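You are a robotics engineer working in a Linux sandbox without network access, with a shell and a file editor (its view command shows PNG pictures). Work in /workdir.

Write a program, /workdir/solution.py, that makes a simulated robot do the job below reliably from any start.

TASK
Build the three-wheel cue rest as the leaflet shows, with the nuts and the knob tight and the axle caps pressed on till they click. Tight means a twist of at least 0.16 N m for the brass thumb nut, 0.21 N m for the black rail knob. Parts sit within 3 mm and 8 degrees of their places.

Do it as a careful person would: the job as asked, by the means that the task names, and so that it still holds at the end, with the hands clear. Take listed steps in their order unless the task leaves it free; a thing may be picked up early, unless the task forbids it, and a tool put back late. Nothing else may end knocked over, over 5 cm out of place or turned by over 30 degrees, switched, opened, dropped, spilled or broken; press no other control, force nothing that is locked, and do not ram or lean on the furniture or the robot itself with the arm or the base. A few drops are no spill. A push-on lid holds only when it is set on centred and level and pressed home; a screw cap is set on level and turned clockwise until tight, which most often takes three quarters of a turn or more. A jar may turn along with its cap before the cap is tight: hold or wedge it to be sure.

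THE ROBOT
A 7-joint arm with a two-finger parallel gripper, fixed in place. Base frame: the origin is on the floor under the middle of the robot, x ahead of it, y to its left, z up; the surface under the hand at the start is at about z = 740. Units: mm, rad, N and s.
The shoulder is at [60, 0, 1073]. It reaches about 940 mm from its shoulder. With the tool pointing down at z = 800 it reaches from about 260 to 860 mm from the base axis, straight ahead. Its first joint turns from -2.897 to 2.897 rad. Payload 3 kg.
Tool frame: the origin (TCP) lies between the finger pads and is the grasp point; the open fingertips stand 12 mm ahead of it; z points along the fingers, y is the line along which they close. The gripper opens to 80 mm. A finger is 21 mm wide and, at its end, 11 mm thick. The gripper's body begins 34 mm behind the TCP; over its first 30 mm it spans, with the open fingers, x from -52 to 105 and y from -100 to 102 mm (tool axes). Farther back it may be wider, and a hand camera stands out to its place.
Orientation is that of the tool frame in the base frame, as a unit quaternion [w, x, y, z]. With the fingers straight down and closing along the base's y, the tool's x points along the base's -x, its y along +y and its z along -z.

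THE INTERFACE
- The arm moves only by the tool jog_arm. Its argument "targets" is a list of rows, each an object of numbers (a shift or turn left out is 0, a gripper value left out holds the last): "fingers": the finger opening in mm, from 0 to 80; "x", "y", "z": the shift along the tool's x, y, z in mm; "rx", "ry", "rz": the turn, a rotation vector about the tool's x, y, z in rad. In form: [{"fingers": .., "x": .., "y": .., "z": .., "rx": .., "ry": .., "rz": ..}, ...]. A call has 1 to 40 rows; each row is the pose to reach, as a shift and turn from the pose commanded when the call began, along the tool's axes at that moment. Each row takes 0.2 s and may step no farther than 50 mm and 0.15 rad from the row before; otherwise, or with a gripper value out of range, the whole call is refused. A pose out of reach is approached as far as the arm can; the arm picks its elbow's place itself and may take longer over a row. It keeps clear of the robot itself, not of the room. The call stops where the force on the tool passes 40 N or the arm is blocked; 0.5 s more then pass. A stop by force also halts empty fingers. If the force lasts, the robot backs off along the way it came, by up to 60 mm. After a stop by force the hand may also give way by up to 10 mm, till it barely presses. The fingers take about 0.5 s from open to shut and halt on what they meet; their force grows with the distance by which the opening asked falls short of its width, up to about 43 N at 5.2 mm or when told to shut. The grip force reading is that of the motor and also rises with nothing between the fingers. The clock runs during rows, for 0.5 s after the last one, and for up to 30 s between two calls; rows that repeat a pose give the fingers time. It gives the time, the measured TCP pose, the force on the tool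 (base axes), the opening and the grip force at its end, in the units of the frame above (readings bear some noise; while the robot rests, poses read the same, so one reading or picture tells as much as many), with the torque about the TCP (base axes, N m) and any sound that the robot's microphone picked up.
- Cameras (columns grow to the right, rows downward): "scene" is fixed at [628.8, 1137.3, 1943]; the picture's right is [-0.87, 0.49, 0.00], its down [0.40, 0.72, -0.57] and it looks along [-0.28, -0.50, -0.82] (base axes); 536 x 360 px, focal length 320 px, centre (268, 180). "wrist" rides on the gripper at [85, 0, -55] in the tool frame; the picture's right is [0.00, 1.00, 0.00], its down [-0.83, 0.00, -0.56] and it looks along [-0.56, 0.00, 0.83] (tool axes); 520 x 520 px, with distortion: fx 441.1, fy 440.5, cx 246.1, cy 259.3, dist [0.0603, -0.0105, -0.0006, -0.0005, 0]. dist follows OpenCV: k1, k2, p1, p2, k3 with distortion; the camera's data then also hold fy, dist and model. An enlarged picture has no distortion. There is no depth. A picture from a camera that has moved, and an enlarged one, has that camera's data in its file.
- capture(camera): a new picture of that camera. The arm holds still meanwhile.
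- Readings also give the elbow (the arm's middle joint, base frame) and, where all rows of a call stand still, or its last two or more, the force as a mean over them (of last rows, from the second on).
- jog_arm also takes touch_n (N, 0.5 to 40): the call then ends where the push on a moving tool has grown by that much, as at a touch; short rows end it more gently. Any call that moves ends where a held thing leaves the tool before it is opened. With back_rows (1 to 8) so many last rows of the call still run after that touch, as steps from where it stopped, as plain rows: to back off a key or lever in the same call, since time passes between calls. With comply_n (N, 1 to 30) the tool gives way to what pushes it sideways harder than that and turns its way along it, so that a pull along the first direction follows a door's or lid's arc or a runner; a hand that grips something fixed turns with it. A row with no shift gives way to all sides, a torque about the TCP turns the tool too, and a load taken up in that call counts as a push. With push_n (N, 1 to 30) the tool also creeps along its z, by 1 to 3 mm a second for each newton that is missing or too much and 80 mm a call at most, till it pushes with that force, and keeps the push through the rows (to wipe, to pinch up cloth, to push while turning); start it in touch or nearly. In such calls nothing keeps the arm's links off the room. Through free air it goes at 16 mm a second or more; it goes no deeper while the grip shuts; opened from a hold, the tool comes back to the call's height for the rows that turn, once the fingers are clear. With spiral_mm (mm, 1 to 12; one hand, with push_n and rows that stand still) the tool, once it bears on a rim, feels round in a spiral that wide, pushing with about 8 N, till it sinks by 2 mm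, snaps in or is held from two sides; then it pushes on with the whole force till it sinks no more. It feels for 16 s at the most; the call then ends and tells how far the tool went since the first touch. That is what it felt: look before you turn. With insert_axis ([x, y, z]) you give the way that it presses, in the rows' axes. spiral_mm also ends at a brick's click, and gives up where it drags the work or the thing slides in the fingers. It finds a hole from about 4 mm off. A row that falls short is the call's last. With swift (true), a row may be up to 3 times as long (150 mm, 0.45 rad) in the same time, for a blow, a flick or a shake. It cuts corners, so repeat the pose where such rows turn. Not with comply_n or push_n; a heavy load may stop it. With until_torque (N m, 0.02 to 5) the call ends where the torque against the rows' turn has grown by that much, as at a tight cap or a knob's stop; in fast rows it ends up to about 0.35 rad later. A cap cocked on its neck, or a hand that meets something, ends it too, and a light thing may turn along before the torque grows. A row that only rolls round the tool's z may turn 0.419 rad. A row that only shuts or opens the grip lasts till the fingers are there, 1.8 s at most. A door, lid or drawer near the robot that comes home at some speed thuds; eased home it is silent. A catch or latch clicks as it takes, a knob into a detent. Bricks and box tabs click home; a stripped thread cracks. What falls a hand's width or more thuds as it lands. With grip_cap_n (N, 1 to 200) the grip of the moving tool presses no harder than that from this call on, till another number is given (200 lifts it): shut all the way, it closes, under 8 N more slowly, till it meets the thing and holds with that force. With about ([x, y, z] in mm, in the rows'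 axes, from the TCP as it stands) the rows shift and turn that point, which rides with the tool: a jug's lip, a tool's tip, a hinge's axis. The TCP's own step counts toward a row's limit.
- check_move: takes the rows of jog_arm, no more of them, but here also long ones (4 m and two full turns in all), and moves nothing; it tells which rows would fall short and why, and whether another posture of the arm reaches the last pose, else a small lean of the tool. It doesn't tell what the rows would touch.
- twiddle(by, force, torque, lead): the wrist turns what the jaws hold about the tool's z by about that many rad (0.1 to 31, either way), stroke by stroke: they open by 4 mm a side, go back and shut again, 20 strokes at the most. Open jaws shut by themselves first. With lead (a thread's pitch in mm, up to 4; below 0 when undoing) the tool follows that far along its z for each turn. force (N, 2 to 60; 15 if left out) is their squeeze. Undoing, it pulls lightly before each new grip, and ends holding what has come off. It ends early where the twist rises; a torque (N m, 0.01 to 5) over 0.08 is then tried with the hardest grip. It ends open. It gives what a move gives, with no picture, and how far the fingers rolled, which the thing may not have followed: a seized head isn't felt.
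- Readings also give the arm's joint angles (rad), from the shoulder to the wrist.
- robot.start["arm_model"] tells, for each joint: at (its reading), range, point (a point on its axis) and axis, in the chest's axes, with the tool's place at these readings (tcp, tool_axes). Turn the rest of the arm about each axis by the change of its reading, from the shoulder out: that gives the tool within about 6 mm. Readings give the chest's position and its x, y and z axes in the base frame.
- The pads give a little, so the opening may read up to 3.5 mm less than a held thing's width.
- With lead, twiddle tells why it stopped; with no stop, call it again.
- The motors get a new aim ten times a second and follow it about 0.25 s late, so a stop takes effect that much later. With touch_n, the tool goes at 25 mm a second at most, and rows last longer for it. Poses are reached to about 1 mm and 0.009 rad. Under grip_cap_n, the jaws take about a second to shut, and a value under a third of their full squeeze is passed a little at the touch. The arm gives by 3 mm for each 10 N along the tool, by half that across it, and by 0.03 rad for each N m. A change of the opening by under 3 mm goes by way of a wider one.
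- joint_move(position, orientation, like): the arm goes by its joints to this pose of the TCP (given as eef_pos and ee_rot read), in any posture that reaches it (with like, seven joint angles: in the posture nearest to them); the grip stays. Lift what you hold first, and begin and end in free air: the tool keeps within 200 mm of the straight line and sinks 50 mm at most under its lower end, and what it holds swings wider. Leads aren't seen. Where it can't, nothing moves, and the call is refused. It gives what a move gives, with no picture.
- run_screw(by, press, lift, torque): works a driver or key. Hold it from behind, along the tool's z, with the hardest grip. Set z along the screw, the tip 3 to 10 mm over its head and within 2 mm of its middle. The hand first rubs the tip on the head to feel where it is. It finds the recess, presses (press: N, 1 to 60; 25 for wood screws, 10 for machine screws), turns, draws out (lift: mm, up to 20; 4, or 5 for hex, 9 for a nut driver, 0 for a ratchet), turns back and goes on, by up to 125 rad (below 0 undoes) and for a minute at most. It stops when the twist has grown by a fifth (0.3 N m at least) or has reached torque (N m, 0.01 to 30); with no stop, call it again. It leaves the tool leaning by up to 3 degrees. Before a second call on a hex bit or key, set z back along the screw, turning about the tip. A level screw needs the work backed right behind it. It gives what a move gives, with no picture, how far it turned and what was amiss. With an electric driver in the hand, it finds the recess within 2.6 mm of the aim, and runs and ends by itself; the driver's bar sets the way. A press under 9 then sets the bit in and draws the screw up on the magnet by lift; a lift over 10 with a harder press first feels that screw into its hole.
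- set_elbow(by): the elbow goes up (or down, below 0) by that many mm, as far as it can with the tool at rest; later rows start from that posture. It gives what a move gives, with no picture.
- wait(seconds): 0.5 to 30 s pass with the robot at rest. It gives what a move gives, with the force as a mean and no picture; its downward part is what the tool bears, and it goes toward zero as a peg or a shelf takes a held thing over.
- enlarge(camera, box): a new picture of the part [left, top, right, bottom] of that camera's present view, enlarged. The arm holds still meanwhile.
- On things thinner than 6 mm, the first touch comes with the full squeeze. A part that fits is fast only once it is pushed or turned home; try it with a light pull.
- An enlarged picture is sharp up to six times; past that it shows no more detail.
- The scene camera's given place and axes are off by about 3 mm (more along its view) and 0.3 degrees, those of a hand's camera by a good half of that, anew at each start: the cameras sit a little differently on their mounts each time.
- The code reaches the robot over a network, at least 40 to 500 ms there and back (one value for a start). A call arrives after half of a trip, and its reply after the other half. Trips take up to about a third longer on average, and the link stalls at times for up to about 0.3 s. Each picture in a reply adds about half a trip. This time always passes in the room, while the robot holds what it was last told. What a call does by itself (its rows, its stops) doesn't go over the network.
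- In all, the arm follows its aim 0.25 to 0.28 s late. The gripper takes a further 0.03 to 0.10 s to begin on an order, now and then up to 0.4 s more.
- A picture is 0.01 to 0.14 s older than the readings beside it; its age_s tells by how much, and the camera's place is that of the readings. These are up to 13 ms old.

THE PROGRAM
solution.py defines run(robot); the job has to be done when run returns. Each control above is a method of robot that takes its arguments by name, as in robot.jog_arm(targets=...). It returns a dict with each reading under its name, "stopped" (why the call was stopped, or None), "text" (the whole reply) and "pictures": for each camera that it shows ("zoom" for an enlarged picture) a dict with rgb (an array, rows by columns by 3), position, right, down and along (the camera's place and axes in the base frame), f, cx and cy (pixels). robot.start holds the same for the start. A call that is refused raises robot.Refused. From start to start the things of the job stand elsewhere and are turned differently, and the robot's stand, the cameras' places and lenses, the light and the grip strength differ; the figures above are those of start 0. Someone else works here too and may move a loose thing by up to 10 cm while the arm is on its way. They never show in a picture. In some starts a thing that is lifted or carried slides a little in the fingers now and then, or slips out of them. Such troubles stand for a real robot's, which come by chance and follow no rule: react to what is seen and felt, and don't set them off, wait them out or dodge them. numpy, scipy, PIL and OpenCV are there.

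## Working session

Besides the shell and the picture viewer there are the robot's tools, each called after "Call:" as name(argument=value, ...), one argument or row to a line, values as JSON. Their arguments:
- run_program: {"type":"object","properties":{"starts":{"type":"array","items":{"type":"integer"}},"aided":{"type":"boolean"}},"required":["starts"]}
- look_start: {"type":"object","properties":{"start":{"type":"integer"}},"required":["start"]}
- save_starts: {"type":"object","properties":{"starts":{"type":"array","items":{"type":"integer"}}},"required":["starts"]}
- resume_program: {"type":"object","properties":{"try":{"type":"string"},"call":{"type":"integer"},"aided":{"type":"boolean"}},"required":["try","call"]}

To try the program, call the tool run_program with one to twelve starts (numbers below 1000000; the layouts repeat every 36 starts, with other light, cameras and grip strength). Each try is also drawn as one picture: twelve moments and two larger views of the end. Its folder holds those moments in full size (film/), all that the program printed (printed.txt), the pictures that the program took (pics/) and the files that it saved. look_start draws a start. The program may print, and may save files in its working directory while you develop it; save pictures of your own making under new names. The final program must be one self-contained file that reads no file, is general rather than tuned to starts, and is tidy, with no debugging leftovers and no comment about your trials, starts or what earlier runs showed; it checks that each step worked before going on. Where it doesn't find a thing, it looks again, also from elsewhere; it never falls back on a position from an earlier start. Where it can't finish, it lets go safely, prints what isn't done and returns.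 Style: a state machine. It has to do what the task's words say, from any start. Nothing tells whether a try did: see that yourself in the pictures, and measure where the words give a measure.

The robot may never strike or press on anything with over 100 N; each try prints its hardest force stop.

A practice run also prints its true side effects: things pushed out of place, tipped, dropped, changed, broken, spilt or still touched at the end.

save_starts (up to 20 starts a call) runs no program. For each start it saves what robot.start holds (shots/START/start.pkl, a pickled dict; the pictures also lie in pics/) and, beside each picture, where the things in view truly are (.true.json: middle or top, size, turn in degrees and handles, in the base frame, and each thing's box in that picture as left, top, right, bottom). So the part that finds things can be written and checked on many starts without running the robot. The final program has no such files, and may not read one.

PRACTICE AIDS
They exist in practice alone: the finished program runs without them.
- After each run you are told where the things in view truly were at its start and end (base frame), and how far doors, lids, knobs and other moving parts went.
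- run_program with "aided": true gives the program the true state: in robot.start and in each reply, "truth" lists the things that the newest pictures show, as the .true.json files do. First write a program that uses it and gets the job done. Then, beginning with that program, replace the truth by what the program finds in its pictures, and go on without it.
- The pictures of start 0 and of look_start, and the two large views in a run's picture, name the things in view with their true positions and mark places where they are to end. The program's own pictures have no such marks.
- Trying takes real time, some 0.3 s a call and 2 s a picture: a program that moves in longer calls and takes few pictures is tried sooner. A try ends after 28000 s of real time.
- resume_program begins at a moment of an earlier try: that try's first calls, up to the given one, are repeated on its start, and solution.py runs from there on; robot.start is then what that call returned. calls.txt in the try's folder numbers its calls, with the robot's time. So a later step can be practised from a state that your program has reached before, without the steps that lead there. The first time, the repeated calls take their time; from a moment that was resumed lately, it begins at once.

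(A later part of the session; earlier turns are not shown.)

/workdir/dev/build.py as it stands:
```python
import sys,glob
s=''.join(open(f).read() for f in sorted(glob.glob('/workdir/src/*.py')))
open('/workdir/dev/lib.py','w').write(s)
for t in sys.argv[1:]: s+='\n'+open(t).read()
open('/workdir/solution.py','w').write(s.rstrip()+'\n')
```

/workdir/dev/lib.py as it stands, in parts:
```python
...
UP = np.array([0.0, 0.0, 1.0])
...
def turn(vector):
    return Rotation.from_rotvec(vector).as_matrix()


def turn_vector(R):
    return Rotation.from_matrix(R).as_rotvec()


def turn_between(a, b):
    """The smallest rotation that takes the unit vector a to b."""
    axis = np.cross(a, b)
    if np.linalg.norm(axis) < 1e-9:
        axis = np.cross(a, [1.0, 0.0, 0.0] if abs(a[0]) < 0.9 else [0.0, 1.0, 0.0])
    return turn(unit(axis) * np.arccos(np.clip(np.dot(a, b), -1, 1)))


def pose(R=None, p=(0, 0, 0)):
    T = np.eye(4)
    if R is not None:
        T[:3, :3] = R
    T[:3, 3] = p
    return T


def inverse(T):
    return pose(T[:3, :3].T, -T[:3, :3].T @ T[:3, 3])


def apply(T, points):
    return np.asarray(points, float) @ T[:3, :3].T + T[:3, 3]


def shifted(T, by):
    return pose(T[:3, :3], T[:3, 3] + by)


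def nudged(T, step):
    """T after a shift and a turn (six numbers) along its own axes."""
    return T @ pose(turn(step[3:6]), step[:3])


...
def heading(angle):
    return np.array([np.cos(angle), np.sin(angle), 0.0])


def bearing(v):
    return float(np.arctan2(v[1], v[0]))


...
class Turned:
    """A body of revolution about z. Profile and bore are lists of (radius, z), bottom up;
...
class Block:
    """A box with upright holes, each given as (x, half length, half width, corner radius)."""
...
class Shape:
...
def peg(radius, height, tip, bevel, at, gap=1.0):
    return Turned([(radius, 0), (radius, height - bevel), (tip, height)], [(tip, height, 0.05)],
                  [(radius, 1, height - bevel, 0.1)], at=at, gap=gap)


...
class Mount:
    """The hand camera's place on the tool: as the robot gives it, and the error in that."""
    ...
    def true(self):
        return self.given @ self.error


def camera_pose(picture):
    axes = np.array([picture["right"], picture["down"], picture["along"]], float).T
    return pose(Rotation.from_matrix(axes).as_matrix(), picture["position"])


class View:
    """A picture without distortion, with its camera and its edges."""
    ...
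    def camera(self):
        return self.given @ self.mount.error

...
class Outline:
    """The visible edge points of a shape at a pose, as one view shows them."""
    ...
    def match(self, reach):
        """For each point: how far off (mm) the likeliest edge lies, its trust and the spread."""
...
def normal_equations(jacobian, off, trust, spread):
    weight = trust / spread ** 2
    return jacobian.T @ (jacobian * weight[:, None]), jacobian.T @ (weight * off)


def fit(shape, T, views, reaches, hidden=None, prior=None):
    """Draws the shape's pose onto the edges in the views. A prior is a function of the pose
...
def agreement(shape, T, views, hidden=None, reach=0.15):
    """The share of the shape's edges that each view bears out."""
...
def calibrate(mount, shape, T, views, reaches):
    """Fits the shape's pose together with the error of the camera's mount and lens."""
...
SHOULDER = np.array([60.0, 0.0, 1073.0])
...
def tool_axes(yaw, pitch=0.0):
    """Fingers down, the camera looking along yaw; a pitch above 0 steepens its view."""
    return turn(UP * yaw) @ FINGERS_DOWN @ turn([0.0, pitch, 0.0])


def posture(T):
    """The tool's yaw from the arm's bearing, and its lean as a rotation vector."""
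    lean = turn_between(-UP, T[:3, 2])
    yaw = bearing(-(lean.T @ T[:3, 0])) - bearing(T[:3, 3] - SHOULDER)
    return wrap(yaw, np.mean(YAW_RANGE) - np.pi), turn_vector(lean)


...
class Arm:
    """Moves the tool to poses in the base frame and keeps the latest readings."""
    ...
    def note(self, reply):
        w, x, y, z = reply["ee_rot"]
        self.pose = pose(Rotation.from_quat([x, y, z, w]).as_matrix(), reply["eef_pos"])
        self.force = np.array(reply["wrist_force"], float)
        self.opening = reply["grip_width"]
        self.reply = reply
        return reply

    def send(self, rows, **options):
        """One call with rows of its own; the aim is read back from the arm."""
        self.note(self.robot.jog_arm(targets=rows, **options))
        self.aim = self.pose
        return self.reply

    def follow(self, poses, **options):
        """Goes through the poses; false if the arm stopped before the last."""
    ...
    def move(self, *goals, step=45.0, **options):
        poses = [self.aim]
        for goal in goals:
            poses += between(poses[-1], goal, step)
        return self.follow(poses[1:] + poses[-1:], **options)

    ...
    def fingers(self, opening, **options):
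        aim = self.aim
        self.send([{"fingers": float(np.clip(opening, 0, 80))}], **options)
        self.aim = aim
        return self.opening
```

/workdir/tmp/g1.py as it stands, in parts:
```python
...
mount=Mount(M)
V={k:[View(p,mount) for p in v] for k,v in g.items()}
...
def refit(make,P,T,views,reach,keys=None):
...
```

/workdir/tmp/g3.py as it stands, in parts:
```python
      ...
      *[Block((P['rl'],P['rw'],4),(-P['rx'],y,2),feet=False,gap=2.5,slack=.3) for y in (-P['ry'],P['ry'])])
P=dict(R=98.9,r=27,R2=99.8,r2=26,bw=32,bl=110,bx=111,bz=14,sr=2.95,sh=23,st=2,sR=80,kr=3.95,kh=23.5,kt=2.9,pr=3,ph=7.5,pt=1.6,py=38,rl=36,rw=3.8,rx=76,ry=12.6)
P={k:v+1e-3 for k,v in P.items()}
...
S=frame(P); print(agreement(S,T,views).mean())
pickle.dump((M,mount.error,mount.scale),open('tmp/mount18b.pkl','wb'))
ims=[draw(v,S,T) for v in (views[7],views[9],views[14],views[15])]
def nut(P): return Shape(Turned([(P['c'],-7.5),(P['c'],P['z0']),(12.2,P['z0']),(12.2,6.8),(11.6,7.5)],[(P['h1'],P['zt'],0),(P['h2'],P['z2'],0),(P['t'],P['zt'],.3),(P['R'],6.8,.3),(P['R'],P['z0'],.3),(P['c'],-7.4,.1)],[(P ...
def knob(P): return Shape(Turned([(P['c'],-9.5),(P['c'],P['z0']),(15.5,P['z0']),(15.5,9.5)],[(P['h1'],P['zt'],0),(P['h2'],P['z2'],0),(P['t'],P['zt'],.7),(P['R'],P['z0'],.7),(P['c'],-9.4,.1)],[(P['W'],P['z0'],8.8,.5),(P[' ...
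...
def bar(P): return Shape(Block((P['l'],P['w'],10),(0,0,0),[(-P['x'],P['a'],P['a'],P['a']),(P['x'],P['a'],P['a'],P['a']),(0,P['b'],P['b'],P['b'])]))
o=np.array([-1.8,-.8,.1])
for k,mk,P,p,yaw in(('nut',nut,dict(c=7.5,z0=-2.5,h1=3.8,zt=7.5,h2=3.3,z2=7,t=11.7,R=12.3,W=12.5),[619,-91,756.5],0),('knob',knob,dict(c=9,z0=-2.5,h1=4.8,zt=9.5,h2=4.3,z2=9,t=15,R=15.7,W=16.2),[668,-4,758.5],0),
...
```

View /workdir/tmp/a.png

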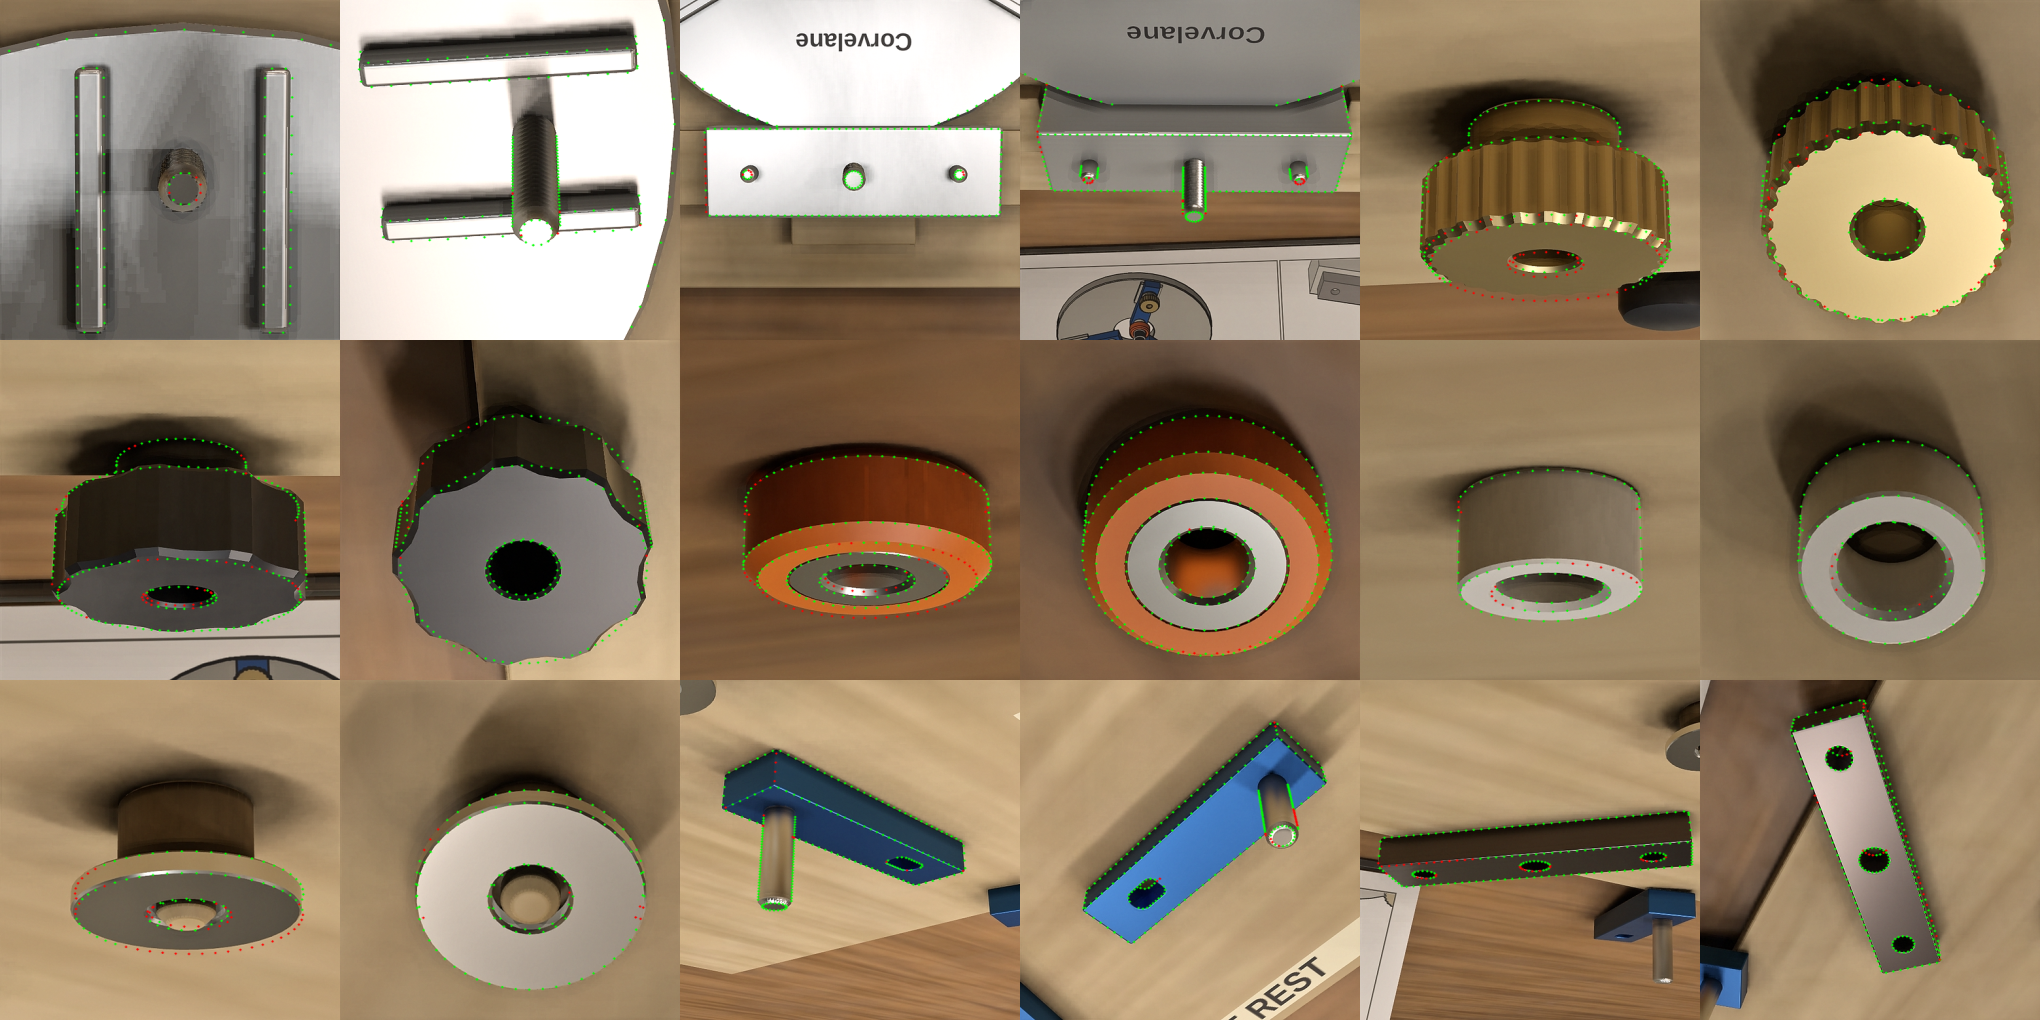

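```bash
cd /workdir; cat > src/25_models.py <<'E'
def holed(radius, z, bevel):
    """The two circles of a hole's bevelled mouth in a face at z."""
    return [(radius + bevel, z, 0.0), (radius, z - np.sign(z) * bevel, 0.0)]


def both_faces(rings):
    return rings + [(r, -z, slack) for r, z, slack in rings]


def bevelled_bore(radius, half, bevel):
    return [(radius + bevel, -half), (radius, bevel - half), (radius, half - bevel), (radius + bevel, half)]


def hand_nut(radius, flute, collar, shoulder, half, bore):
    """A fluted head on a round collar, with a threaded bore."""
    mean = radius - flute
    rings = [(mean - 0.5, half, flute), (mean, half - 0.7, flute), (mean, shoulder, flute), (collar, 0.1 - half, 0.15)]
    return Shape(Turned([(collar, -half), (collar, shoulder), (mean, shoulder), (mean, half - 0.7), (mean - 0.5, half)],
                        rings + both_faces(holed(bore, half, 0.5)),
                        [(radius - flute / 3, shoulder, half - 0.7, flute * 0.7), (collar, -half, shoulder, 0.05)],
                        bevelled_bore(bore, half, 0.5)))


E
cat > tmp/g4.py <<'E'
import sys; sys.path.insert(0,'tmp')
src=open('tmp/g3.py').read()
exec(src[:src.index("P=dict(R=98.9")]); exec(src[src.index("def nut(P)"):src.index("o=np.array([-1.8")])
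_,mount.error,mount.scale=pickle.load(open('tmp/mount18b.pkl','rb'))
O={'frame':[frame,dict(R=98.9,r=27,R2=99.6,r2=26.2,bw=32,bl=109.6,bx=111,bz=14,sr=2.95,sh=23,st=2,sR=80,kr=3.95,kh=23.3,kt=2.9,pr=3,ph=7.5,pt=1.6,py=38,rl=36,rw=3.7,rx=76,ry=12.6),pose(None,[510.4,189.2,761.3]),views],
'nut':[nut,{'c': 8.14, 'z0': -1.33, 'h1': 3.9, 'zt': 7.5, 'h2': 3.39, 'z2': 7.14, 't': 11.93, 'R': 12.57, 'W': 12.92},pose(None,[618.717,-92.019,757.0]),V['nut']],
'knob':[knob,{'c': 8.91, 'z0': -2.47, 'h1': 4.88, 'zt': 9.5, 'h2': 4.39, 'z2': 9.17, 't': 15.9, 'R': 15.99, 'W': 16.69},pose(None,[667.449,-4.812,759.0]),V['knob']],
'wheel':[wheel,{'h1': 4.96, 'h2': 4.36, 'z2': 4.54, 'm': 8.37, 't': 11.46, 'zt': 5.0, 'R': 12.95, 'z0': 3.55},pose(None,[566.584,-197.233,745.6]),V['wheel']],
'spacer':[spacer,{'h1': 4.88, 'h2': 4.39, 'z2': 3.46, 't': 7.31, 'R': 7.48, 'z0': -3.69},pose(None,[491.57,-83.571,753.5]),V['spacer']],
'washer':[washer,{'h1': 3.68, 'h2': 3.4, 'z2': 0.76, 't': 9.81, 'R': 9.89, 'z0': -0.88},pose(None,[504.726,349.272,758.4]),V['washer']],
'arm':[arm,{'l': 79.74, 'w': 19.57, 'sx': 21.74, 'sl': 5.73, 'sw': 3.71, 'r': 3.97, 'h': 25.02, 't': 2.9, 'ax': -29.18},pose(turn(UP*np.radians(88.3)),[471.139,429.318,754.241]),V['arm']],
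'bar':[bar,{'l': 99.59, 'w': 21.82, 'x': 37.93, 'a': 3.92, 'b': 4.93},pose(turn(UP*np.radians(-47)),[648.622,354.17,754.169]),V['bar']]}
for o in O.values(): o[1]={k:v+1e-3 for k,v in o[1].items()}
mode=sys.argv[1]
for it,r in enumerate((.5,.4,.4,.3,.3,.2,.2,.15,.15,.1,.1,.1)):
    n=len(O); N=6*n+10; A=np.eye(N)*1e-2; b=np.zeros(N); A[-4,-4]=1e5
    if mode=='0': A[-3:,-3:]=np.eye(3)*1e14
    for i,(mk,P,T,vs) in enumerate(O.values()):
        S=mk(P)
        for v in vs:
            o=Outline(v,S,T); J=np.zeros((len(o.q),N)); J[:,6*i:6*i+6]=o.jacobian
            J[:,-10:-3]=np.c_[-o.planes,-np.cross(o.q,o.planes),o.outward*o.q[:,2]]
            J[:,-3:]=-np.cross(o.q,o.planes)@v.camera[:3,:3].T
            off,tr,sp=o.match(r); dA,db=normal_equations(J,off,tr*150/len(tr),np.hypot(sp,.15)); A+=dA;b+=db
    s=np.linalg.solve(A,b)
    for i,o in enumerate(O.values()): o[2]=nudged(o[2],s[6*i:6*i+6])
    mount.error=nudged(mount.error,s[-10:-4]); mount.scale+=s[-4]
    E=globals().get('E',0)+s[-3:]
    for o in O.values():
        for v in o[3]: v.given[:3,:3]=turn(s[-3:])@v.given[:3,:3]
    if it>4:
        for k,o in O.items():
            if k!='frame' or it>9: o[1],o[2]=refit(o[0],o[1],o[2],o[3],r,[x for x in o[1] if not(x=='zt' and k!='wheel')])
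print(mount.error[:3,3],turn_vector(mount.error[:3,:3])*1000,mount.scale,E*1000)
for k,(mk,P,T,vs) in O.items():
    S=mk(P); print(k,T[:3,3],T[:3,2],{a:round(float(v),2) for a,v in P.items()},agreement(S,T,vs).mean().round(2))
    rs=[]
    for v in vs:
        o=Outline(v,S,T); rs.append(np.linalg.solve(*normal_equations(o.normals,*o.match(.3))))
    print('    ',np.round(rs,2).tolist())
E
python3 tmp/g4.py 0 | tail -17;python3 tmp/g4.py 1 | tail -17 | grep -v '{'
```

```text
[-2.023 -1.961  0.316] [ 0.782  2.927 -1.555] 1.001641502648982 [ 0. -0. -0.]
frame [510.426 189.178 761.288] [0.002 0.002 1.   ] {'R': 98.92, 'r': 26.63, 'R2': 99.25, 'r2': 26.33, 'bw': 32.13, 'bl': 109.37, 'bx': 111.0, 'bz': 14.23, 'sr': 2.95, 'sh': 23.04, 'st': 1.96, 'sR': 79.95, 'kr': 3.96, 'kh': 23.1, 'kt': 2.91, 'pr': 3.05, 'ph': 7.49, 'pt': 1.6, 'py': 38.02, 'rl': 35.91, 'rw': 3.63, 'rx': 75.93, 'ry': 12.59} 0.55
     [[-0.22, -0.04], [0.01, -0.03], [0.04, 0.09], [-0.03, 0.04], [-0.03, 0.0], [0.09, -0.0], [-0.0, 0.01], [-0.11, 0.12], [0.11, -0.11], [-0.1, -0.04], [0.2, 0.03], [0.03, -0.06], [0.02, -0.05], [0.01, 0.02], [0.07, 0.0], [0.08, 0.01], [-0.0, -0.09], [-0.04, -0.02], [0.05, 0.09]]
nut [618.635 -91.977 757.096] [-0.017  0.008  1.   ] {'c': 8.1, 'z0': -0.88, 'h1': 3.91, 'zt': 7.5, 'h2': 3.4, 'z2': 7.13, 't': 11.96, 'R': 12.75, 'W': 12.96} 0.5
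     [[-0.03, 0.0], [-0.02, -0.11], [0.0, 0.03], [0.05, 0.06]]
knob [667.421  -4.774 759.057] [ 0.008 -0.002  1.   ] {'c': 8.87, 'z0': -2.19, 'h1': 4.88, 'zt': 9.5, 'h2': 4.41, 'z2': 9.0, 't': 15.91, 'R': 16.25, 'W': 16.71} 0.63
     [[-0.03, -0.07], [0.06, -0.06], [-0.1, 0.06], [0.12, 0.13]]
wheel [ 566.567 -197.188  745.636] [-0.005 -0.002  1.   ] {'h1': 4.98, 'h2': 4.39, 'z2': 4.4, 'm': 8.51, 't': 11.48, 'zt': 5.02, 'R': 12.99, 'z0': 3.52} 0.61
     [[-0.02, -0.0], [0.1, -0.12], [-0.02, 0.04], [-0.06, 0.1]]
spacer [491.507 -83.558 753.553] [0.002 0.007 1.   ] {'h1': 4.91, 'h2': 4.4, 'z2': 3.37, 't': 7.31, 'R': 7.51, 'z0': -3.73} 0.53
     [[-0.04, -0.03], [0.07, -0.04], [0.01, 0.02], [0.22, 0.07]]
washer [504.666 349.247 758.359] [-0.005 -0.01   1.   ] {'h1': 3.69, 'h2': 3.42, 'z2': 0.76, 't': 9.83, 'R': 9.92, 'z0': -0.89} 0.63
     [[0.03, -0.03], [-0.16, -0.08], [-0.01, 0.0], [0.08, 0.03]]
arm [471.076 429.267 754.29 ] [0.015 0.001 1.   ] {'l': 79.76, 'w': 19.64, 'sx': 21.77, 'sl': 5.79, 'sw': 3.71, 'r': 3.97, 'h': 24.91, 't': 2.8, 'ax': -29.12} 0.65
     [[0.03, -0.0], [-0.04, 0.01], [-0.05, 0.01], [-0.08, -0.04]]
bar [648.647 354.162 754.127] [0.018 0.014 1.   ] {'l': 99.71, 'w': 21.76, 'x': 37.96, 'a': 3.84, 'b': 4.85} 0.62
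     [[0.02, -0.01], [0.02, -0.04], [0.01, 0.02], [-0.02, 0.06]]
[-2.02  -1.948  0.371] [ 0.851  3.424 -3.437] 1.001398194395988 [ 0.234 -1.778 -0.998]
     [[-0.1, 0.04], [0.01, 0.06], [0.02, 0.07], [-0.03, -0.03], [-0.05, -0.15], [0.04, 0.05], [0.04, 0.06], [-0.05, 0.05], [0.09, -0.03], [0.01, 0.02], [0.14, 0.03], [0.01, -0.04], [0.03, -0.03], [-0.03, 0.05], [0.1, -0.01], [-0.02, 0.02], [-0.01, -0.16], [-0.08, -0.08], [0.08, -0.01]]
     [[-0.01, 0.03], [-0.07, -0.03], [0.0, 0.06], [0.01, 0.03]]
     [[0.0, -0.07], [0.05, -0.04], [-0.07, -0.0], [0.04, 0.02]]
     [[-0.02, 0.04], [-0.0, -0.01], [-0.02, 0.03], [-0.13, 0.01]]
     [[-0.01, -0.01], [0.03, -0.01], [0.06, 0.01], [0.15, -0.01]]
     [[0.08, 0.0], [-0.12, -0.03], [0.01, -0.02], [0.01, 0.02]]
     [[0.01, 0.0], [-0.03, 0.04], [-0.04, 0.01], [-0.17, -0.04]]
     [[0.06, -0.06], [0.07, -0.02], [-0.06, -0.1], [-0.03, 0.01]]
```

```bash
cd /workdir; cat >> src/25_models.py <<'E'
def cue_rest_frame():
    """Its origin is the middle of the plate's top; x points to the rail block."""
    plate = Turned([(99.8, -12), (99.8, -1), (99, 0)], [(98.9, 0, 0.3), (99.6, -1, 0.3), (26.6, 0, 0.2)],
                   bore=[(26.2, -12), (26.2, -1), (26.6, 0)], gap=4)
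    block = Block((32.1, 109.5, 26), (RAIL[0], 0, RAIL[2] - 13), slack=0.25, feet=False)
    studs = [peg(2.95, STUD_LENGTH, 1.96, 1, STUD_RADIUS * heading(a)) for a in SPOKES]
    pins = [peg(3.05, 7.5, 1.6, 1.3, RAIL + [0, y, 0]) for y in (-38, 38)]
    return Shape(plate, block, peg(3.95, STUD_LENGTH, 2.9, 1, RAIL), *studs, *pins)


TABLE, BOARD, PLATE = 740.0, 749.0, 761.0       # heights of the tops
SPOKES = (np.pi / 3, -np.pi / 3, np.pi)
STUD_RADIUS, STUD_LENGTH = 80.0, 23.0
RAIL = np.array([111.0, 0.0, 14.1])             # the foot of the rail stud
SLOT_X, AXLE_X, AXLE_LENGTH = 21.8, -29.1, 25.0

FRAME = cue_rest_frame()
SHAPES = {
    "arm": Shape(Block((79.8, 19.7, 10), holes=[(SLOT_X, 5.8, 3.7, 2.6)]),
                 peg(3.97, AXLE_LENGTH, 2.8, 1.2, (AXLE_X, 0, 5))),
    "bar": Shape(Block((99.7, 21.8, 10), holes=[(x, r, r, r) for x, r in ((-38, 3.85), (0, 4.85), (38, 3.85))])),
    "washer": Shape(Turned([(9.95, -1), (9.95, 1)], both_faces([(9.85, 0.95, 0.1)] + holed(3.4, 1, 0.3)),
                           bore=bevelled_bore(3.4, 1, 0.3))),
    "spacer": Shape(Turned([(7.5, -4), (7.5, 4)], both_faces([(7.35, 3.95, 0.1)] + holed(4.4, 4, 0.5)),
                           [(7.5, -3.7, 3.7, 0.0)], bevelled_bore(4.4, 4, 0.5), gap=1.0)),
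    "wheel": Shape(Turned([(11.5, -5), (13, -3.5), (13, 3.5), (11.5, 5)],
                          both_faces([(13, 3.5, 0.0), (11.5, 5, 0.0), (8.5, 5, 0.05)] + holed(4.4, 5, 0.6)),
                          [(13, -3.5, 3.5, 0.0)], bevelled_bore(4.4, 5, 0.6))),
    "cap": Shape(Turned([(7.5, -5.5), (7.5, 4), (6.8, 4.8), (2, 5.5)],
                        [(7.4, -5.45, 0.1), (6.8, 4.8, 0.1), (4.2, -5.5, 0.2)], [(7.5, -5.3, 4, 0.0)],
                        [(4.2, -5.5), (4.2, 2), (-1, 2.1)], gap=0.8)),
    "nut": hand_nut(13.0, 0.3, 8.05, -1.2, 7.5, 3.4),
    "knob": hand_nut(17.0, 0.8, 8.9, -2.3, 9.5, 4.4),
}


E
cat > src/55_eyes.py <<'E'
# ---------------------------------------------------------------- the hand camera

FINGER_TIP, FINGER_HALF, FINGER_THICK = 12.0, 10.5, 11.0


def behind_fingers(opening):
    """A test for the points that the fingers hide in a view."""
    def hidden(view, points):
        eye = view.mount.true[:3, 3]
        way = apply(inverse(view.tool), points) - eye
        way[np.abs(way) < 1e-9] = 1e-9
        result = np.zeros(len(way), bool)
        for side in (-1, 1):
            a = (np.array([-FINGER_HALF - 0.5, side * (opening / 2 + 0.4), -60]) - eye) / way
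            b = (np.array([FINGER_HALF + 0.5, side * (opening / 2 + 16), FINGER_TIP + 0.5]) - eye) / way
            result |= np.minimum(a, b).max(1) < np.minimum(np.maximum(a, b).min(1), 1)
        return result
    return hidden


class Eyes:
    """Aims the hand camera and takes its pictures."""

    def __init__(self, robot, arm):
        self.robot, self.arm = robot, arm
        picture = robot.start["pictures"]["wrist"]
        self.mount = Mount(inverse(arm.pose) @ camera_pose(picture))
        self.f, self.centre = picture["f"], np.array([picture["cx"], picture["cy"]])
        self.size = np.array(np.shape(picture["rgb"])[1::-1])
        self.pairs = []

    def station(self, target, distance, yaw, pitch=0.0, steeper=0.0):
        """The tool pose that shows the target, `steeper` rad above the picture's middle."""
        R, camera = tool_axes(yaw, pitch), self.mount.true
        sight = turn([0, steeper, 0]) @ camera[:3, 2]
        return pose(R, target - R @ (camera[:3, 3] + sight * distance))

    def whole(self):
        return self.enlarge([0, 0, *self.size])

    def close_up(self, target, radius):
        q = apply(inverse(self.arm.pose @ self.mount.true), target)
        half = np.clip(radius * self.f * np.linalg.norm(q) / q[2] ** 2, 35, self.size.min() / 2)
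        middle = np.clip(self.centre + self.f * q[:2] / q[2], half, self.size - half)
        return self.enlarge([*(middle - half), *(middle + half)])

    def enlarge(self, box):
        reply = self.robot.enlarge(camera="wrist", box=[int(round(v)) for v in box])
        view = View(reply["pictures"]["zoom"], self.mount)
        self.pairs.append((self.arm.pose, view.given))
        return view

    def refine_mount(self):
        """Averages the camera's given place over the pictures so far, apart from an offset
        between the two readings that is fixed in the room."""
        A = np.vstack([np.c_[tool[:3, :3], np.eye(3)] for tool, _ in self.pairs] + [np.c_[np.zeros((3, 3)), np.eye(3)]])
        b = np.concatenate([camera[:3, 3] - tool[:3, 3] for tool, camera in self.pairs] + [np.zeros(3)])
        turns = Rotation.from_matrix([tool[:3, :3].T @ camera[:3, :3] for tool, camera in self.pairs])
        self.mount.given = pose(turns.mean().as_matrix(), np.linalg.lstsq(A, b, rcond=None)[0][:3])


E
cat > dev/e_phys.py <<'E'
import pickle
LOG=open('log.txt','w')
np.set_printoptions(precision=2,suppress=True,linewidth=170)
def log(*a): print(*a,file=LOG,flush=True)
def extra(o):
    std=('clock','eef_pos','ee_rot','joint angles','elbow','joints allow','chest')
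    return ' | '.join(l for l in o['text'].split('\n') if not l.startswith(std))
N=[0]
def save(name,view,shape=None,T=None,hidden=None):
    im=np.clip(view.rgb[...,::-1]*1.4,0,255).astype(np.uint8).copy()
    if shape is not None:
        o=Outline(view,shape,T,hidden); off,tr,sp=o.match(.15)
        for (u,v),t in zip(o.pixels,tr): cv2.circle(im,(int(u*16+.5),int(v*16+.5)),20,(0,255,0) if t>.3 else (0,0,255),-1,cv2.LINE_AA,4)
    N[0]+=1; cv2.imwrite(f'd{N[0]:03d}_{name}.jpg',im)
def run(robot):
    a=Arm(robot); e=Eyes(robot,a)
    def go(T,rest=3):
        hi=max(a.aim[2,3],T[2,3],850)
        a.move(shifted(a.aim,UP*(hi-a.aim[2,3])),shifted(T,UP*(hi-T[2,3])),*[T]*rest)
    F=pose(None,[511,189.5,761]); vs=[]
    for y,p,d in ((0,.5,330),(1.5,0,330),(3,0,330),(-1.4,-.2,330)):
        go(e.station([525,190,765],d,y,p)); vs.append(e.close_up([525,190,765],135))
    F=calibrate(e.mount,FRAME,F,vs,[2,1.5,1,1,.7,.5,.5,.3,.3])
    for y,p,d,s in ((0,.4,130,.2),(0,-.2,130,-.2),(1.5,0,120,-.3),(-1.5,0,150,.3),(3,0,120,-.3)):
        t=apply(F,[-80,0,15]); go(e.station(t,d,y,p,s)); vs.append(e.close_up(t,22))
    e.refine_mount()
    F=calibrate(e.mount,FRAME,F,vs,[.7,.5,.5,.3,.3,.2,.15,.1,.1])
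    log(F[:3,3],turn_vector(F[:3,:3])*1000,e.mount.given[:3,3],e.mount.error[:3,3],e.mount.scale)
    store={}
    def locate(k,p,yaw=0):
        S=SHAPES[k]; T=pose(turn(UP*np.radians(yaw)),p); vs=[]; az=bearing(np.array(p)-SHOULDER)
        for y,st in ((az,.35),(az+1.3,-.1)):
            go(e.station(p,190,y,0,st)); vs.append(e.close_up(p,S.radius+5))
        T=fit(S,T,vs,[1,1,.7,.5,.5,.3,.3,.2,.1]); log(k,'at',T[:3,3],T[:3,2],agreement(S,T,vs)); save(k,vs[1],S,T)
        return pose(turn_between(T[:3,2],UP)@T[:3,:3],T[:3,3])
    def settle(T,tol=.35):
        for i in range(6):
            v=e.close_up(apply(a.pose,[0,0,10]),25); err=T[:3,3]-v.tool[:3,3]
            log('   settle',err,'tcp',T[:3,3]-a.pose[:3,3])
            if np.linalg.norm(err[:2])<tol: break
            a.follow([shifted(a.aim,err)]*3)
        return v
    def pick(k,T,G,w,cap=200):
        a.fingers(w+12); go(shifted(G,UP*25)); a.move(G,G,G,touch_n=5); v=settle(G,.6)
        a.fingers(0,grip_cap_n=cap); log(k,'grip',extra(a.reply))
        H=inverse(v.tool)@T; H[1,3]=0
        a.move(shifted(a.aim,UP*40),shifted(a.aim,UP*40)); log('  lifted',extra(a.reply))
        return H
    def inhand(k,H):
        S=SHAPES[k]; v=e.close_up(apply(a.pose@H,[0,0,0]),S.radius+6); hid=behind_fingers(max(a.opening,0)+1)
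        T=fit(S,v.tool@H,[v],[1,.7,.5,.5,.3,.3,.2,.15,.1,.1],hid); H2=inverse(v.tool)@T
        log('  inhand',H[:3,3],'->',H2[:3,3],H2[:3,2]*57.3,agreement(S,T,[v],hid)); save(k+'_hand',v,S,T,hid)
        store.setdefault(k,[]).append((v.rgb,v.given,v.focal,v.centre,H,a.opening))
        return H2
    def put(k,H,seat,rise,yaw,extra_depth=1.5,touch=4):
        # seat: part pose when seated; tool stays vertical
        R=tool_axes(yaw); 
        def tool(H,dz): return pose(R,seat[:3,3]+UP*dz-R@H[:3,3])
        go(tool(H,rise+12)); H=inhand(k,H)
        a.move(tool(H,rise+1.5),tool(H,rise+1.5),tool(H,rise+1.5)); v=settle(tool(H,rise+1.5)); save(k+'_hover',v)
        g=shifted(a.aim,-UP*(rise+1.5+extra_depth)); a.move(g,step=2,touch_n=touch)
        log('  down: above seat',(a.pose@H)[:3,3]-seat[:3,3],extra(a.reply)); save(k+'_down',e.close_up(apply(a.pose,[0,0,12]),30))
        return H
    def release(w):
        a.fingers(w+7); a.move(shifted(a.aim,UP*40))
    def rnd(k,p,w,tipz,yaw=None,cap=200):
        T=locate(k,p); y=bearing(T[:3,3]-SHOULDER) if yaw is None else yaw
        return pick(k,T,pose(tool_axes(y),T[:3,3]+UP*(tipz+12)),w,cap)
    def twid(pitch,torque):
        for i in range(6):
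            t=a.reply['clock']; o=a.note(robot.twiddle(by=31,force=15,torque=torque,lead=pitch)); a.aim=a.pose
            log('  twiddle',round(o['clock']-t),a.pose[:3,3],posture(a.pose)[0],extra(o)); save('twid',e.close_up(apply(a.pose,[0,0,12]),30))
            if o['stopped'] or 'twist' in o['text']: break
    T=locate('arm',[471,429.3,754],88)
    H=pick('arm',T,pose(tool_axes(bearing(-T[:3,0])),apply(T,[-12,0,-3+12])),20)
    seat=F@pose(turn(UP*np.pi),[-58.2,0,5]); put('arm',H,seat,23,bearing(-seat[:3,0])); release(20)
    A=locate('arm',seat[:3,3],180); log('arm vs seat',A[:3,3]-seat[:3,3])
    H=rnd('washer',[505,349.5,758],20,-2.5); put('washer',H,F@pose(None,[-80,0,11]),13,0,-3); release(20)
    H=rnd('nut',[619,-91.5,756.8],26,-2); put('nut',H,F@pose(None,[-80,0,19.5]),11,0); twid(1.0,.2); release(26)
    locate('nut',apply(F,[-80,0,19.5]))
    A=locate('arm',seat[:3,3],180); log('arm vs seat',A[:3,3]-seat[:3,3]); ax=apply(A,[AXLE_X,0,5])
    H=rnd('spacer',[492,-83.5,753.3],15,-2); put('spacer',H,pose(None,ax+UP*4),25,0); release(15)
    H=rnd('wheel',[566.5,-197.2,745.5],26,-3); put('wheel',H,pose(None,ax+UP*13),17,0); release(26)
    H=rnd('cap',[688.5,-83.5,746],15,-1.5,yaw=-.2); put('cap',H,pose(None,ax+UP*23.5),7,0)
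    for f in (6,10,15,20,28):
        a.send([{'z':0}]*8,push_n=f); log('  push',f,(a.pose@H)[:3,3]-ax,extra(a.reply))
        if 'click' in a.reply['text']: break
    release(15); locate('cap',ax+UP*23.5)
    T=locate('bar',[648.6,354.2,754],-47)
    H=pick('bar',T,pose(tool_axes(bearing(T[:3,0])),apply(T,[0,0,-3+12])),22)
    put('bar',H,F@pose(None,RAIL+UP*5),23,np.pi/2); release(22)
    H=rnd('knob',[667.4,-4.8,759],34,-2); put('knob',H,F@pose(None,RAIL+UP*19.5),13,0); twid(1.25,.26); release(34)
    locate('knob',apply(F,RAIL+UP*19.5))
    pickle.dump((store,e.mount.given,e.mount.error,e.mount.scale),open('hand.pkl','wb'))
    go(e.station([525,190,765],330,0,.1)); save('end',e.close_up([525,190,765],135))
E
python3 dev/build.py dev/e_phys.py
```

```text
(no output)
```

Call:
run_program(
  starts=[18],
  aided=true,
)

```text
start 18: the program ran to its end; ended at 911 s after 304 calls; force stops 0; side effects: none; picture: runs/008_start18/film.png
truly, at the start (base frame, mm): blue slide arm middle [472.0, 430.0, 766.0], turned 88.0 degrees; white nylon spacer middle [440.0, -212.0, 744.0], turned -25.0 degrees; blue slide arm middle [447.0, 533.0, 766.0], turned -14.0 degrees; white nylon spacer middle [492.0, -83.0, 753.0], turned -99.0 degrees; orange rest wheel middle [666.0, 80.0, 754.0], turned -180.0 degrees; blue slide arm middle [704.0, 443.0, 763.0], turned 21.0 degrees; white nylon spacer middle [460.0, 64.0, 753.0], turned -112.0 degrees; orange rest wheel middle [567.0, -197.0, 745.0], turned -46.0 degrees; rail clamp bar middle [649.0, 355.0, 754.0], turned -47.0 degrees; brass thumb nut middle [507.0, -234.0, 748.0], turned 5.0 degrees; brass thumb nut middle [619.0, -91.0, 756.0], turned -95.0 degrees; black axle cap middle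 [689.0, -83.0, 745.0], turned 177.0 degrees; black axle cap middle [589.0, -155.0, 754.0], turned -123.0 degrees; black rail knob middle [668.0, -4.0, 758.0], turned 28.0 degrees; cue rest frame middle [526.0, 190.0, 773.0], turned -90.0 degrees; cue rest board middle [533.0, 190.0, 750.0], turned -90.0 degrees
truly, at the end (base frame, mm): blue slide arm middle [451.0, 188.0, 778.0], turned -180.0 degrees; wide steel washer middle [445.0, 350.0, 758.0], turned -90.0 degrees; blue slide arm middle [447.0, 533.0, 766.0], turned -14.0 degrees; orange rest wheel middle [666.0, 80.0, 754.0], turned -180.0 degrees; blue slide arm middle [705.0, 443.0, 763.0], turned 21.0 degrees; wide steel washer middle [565.0, 350.0, 758.0], turned -90.0 degrees; white nylon spacer middle [460.0, 64.0, 753.0], turned -112.0 degrees; orange rest wheel middle [479.0, 188.0, 784.0], turned -23.0 degrees; rail clamp bar middle [679.0, 190.0, 751.0], turned 90.0 degrees; black axle cap middle [403.0, 59.0, 754.0], turned 3.0 degrees; brass thumb nut middle [429.0, 188.0, 780.0], turned -101.0 degrees; black axle cap middle [480.0, 188.0, 795.0], turned -173.0 degrees; black rail knob middle [620.0, 190.0, 794.0], turned -86.0 degrees; cue rest frame middle [524.0, 189.0, 773.0], turned -90.0 degrees; cue rest board middle [533.0, 190.0, 750.0], turned -90.0 degrees; cue rest leaflet middle [828.0, 140.0, 873.0], turned -86.0 degrees
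```

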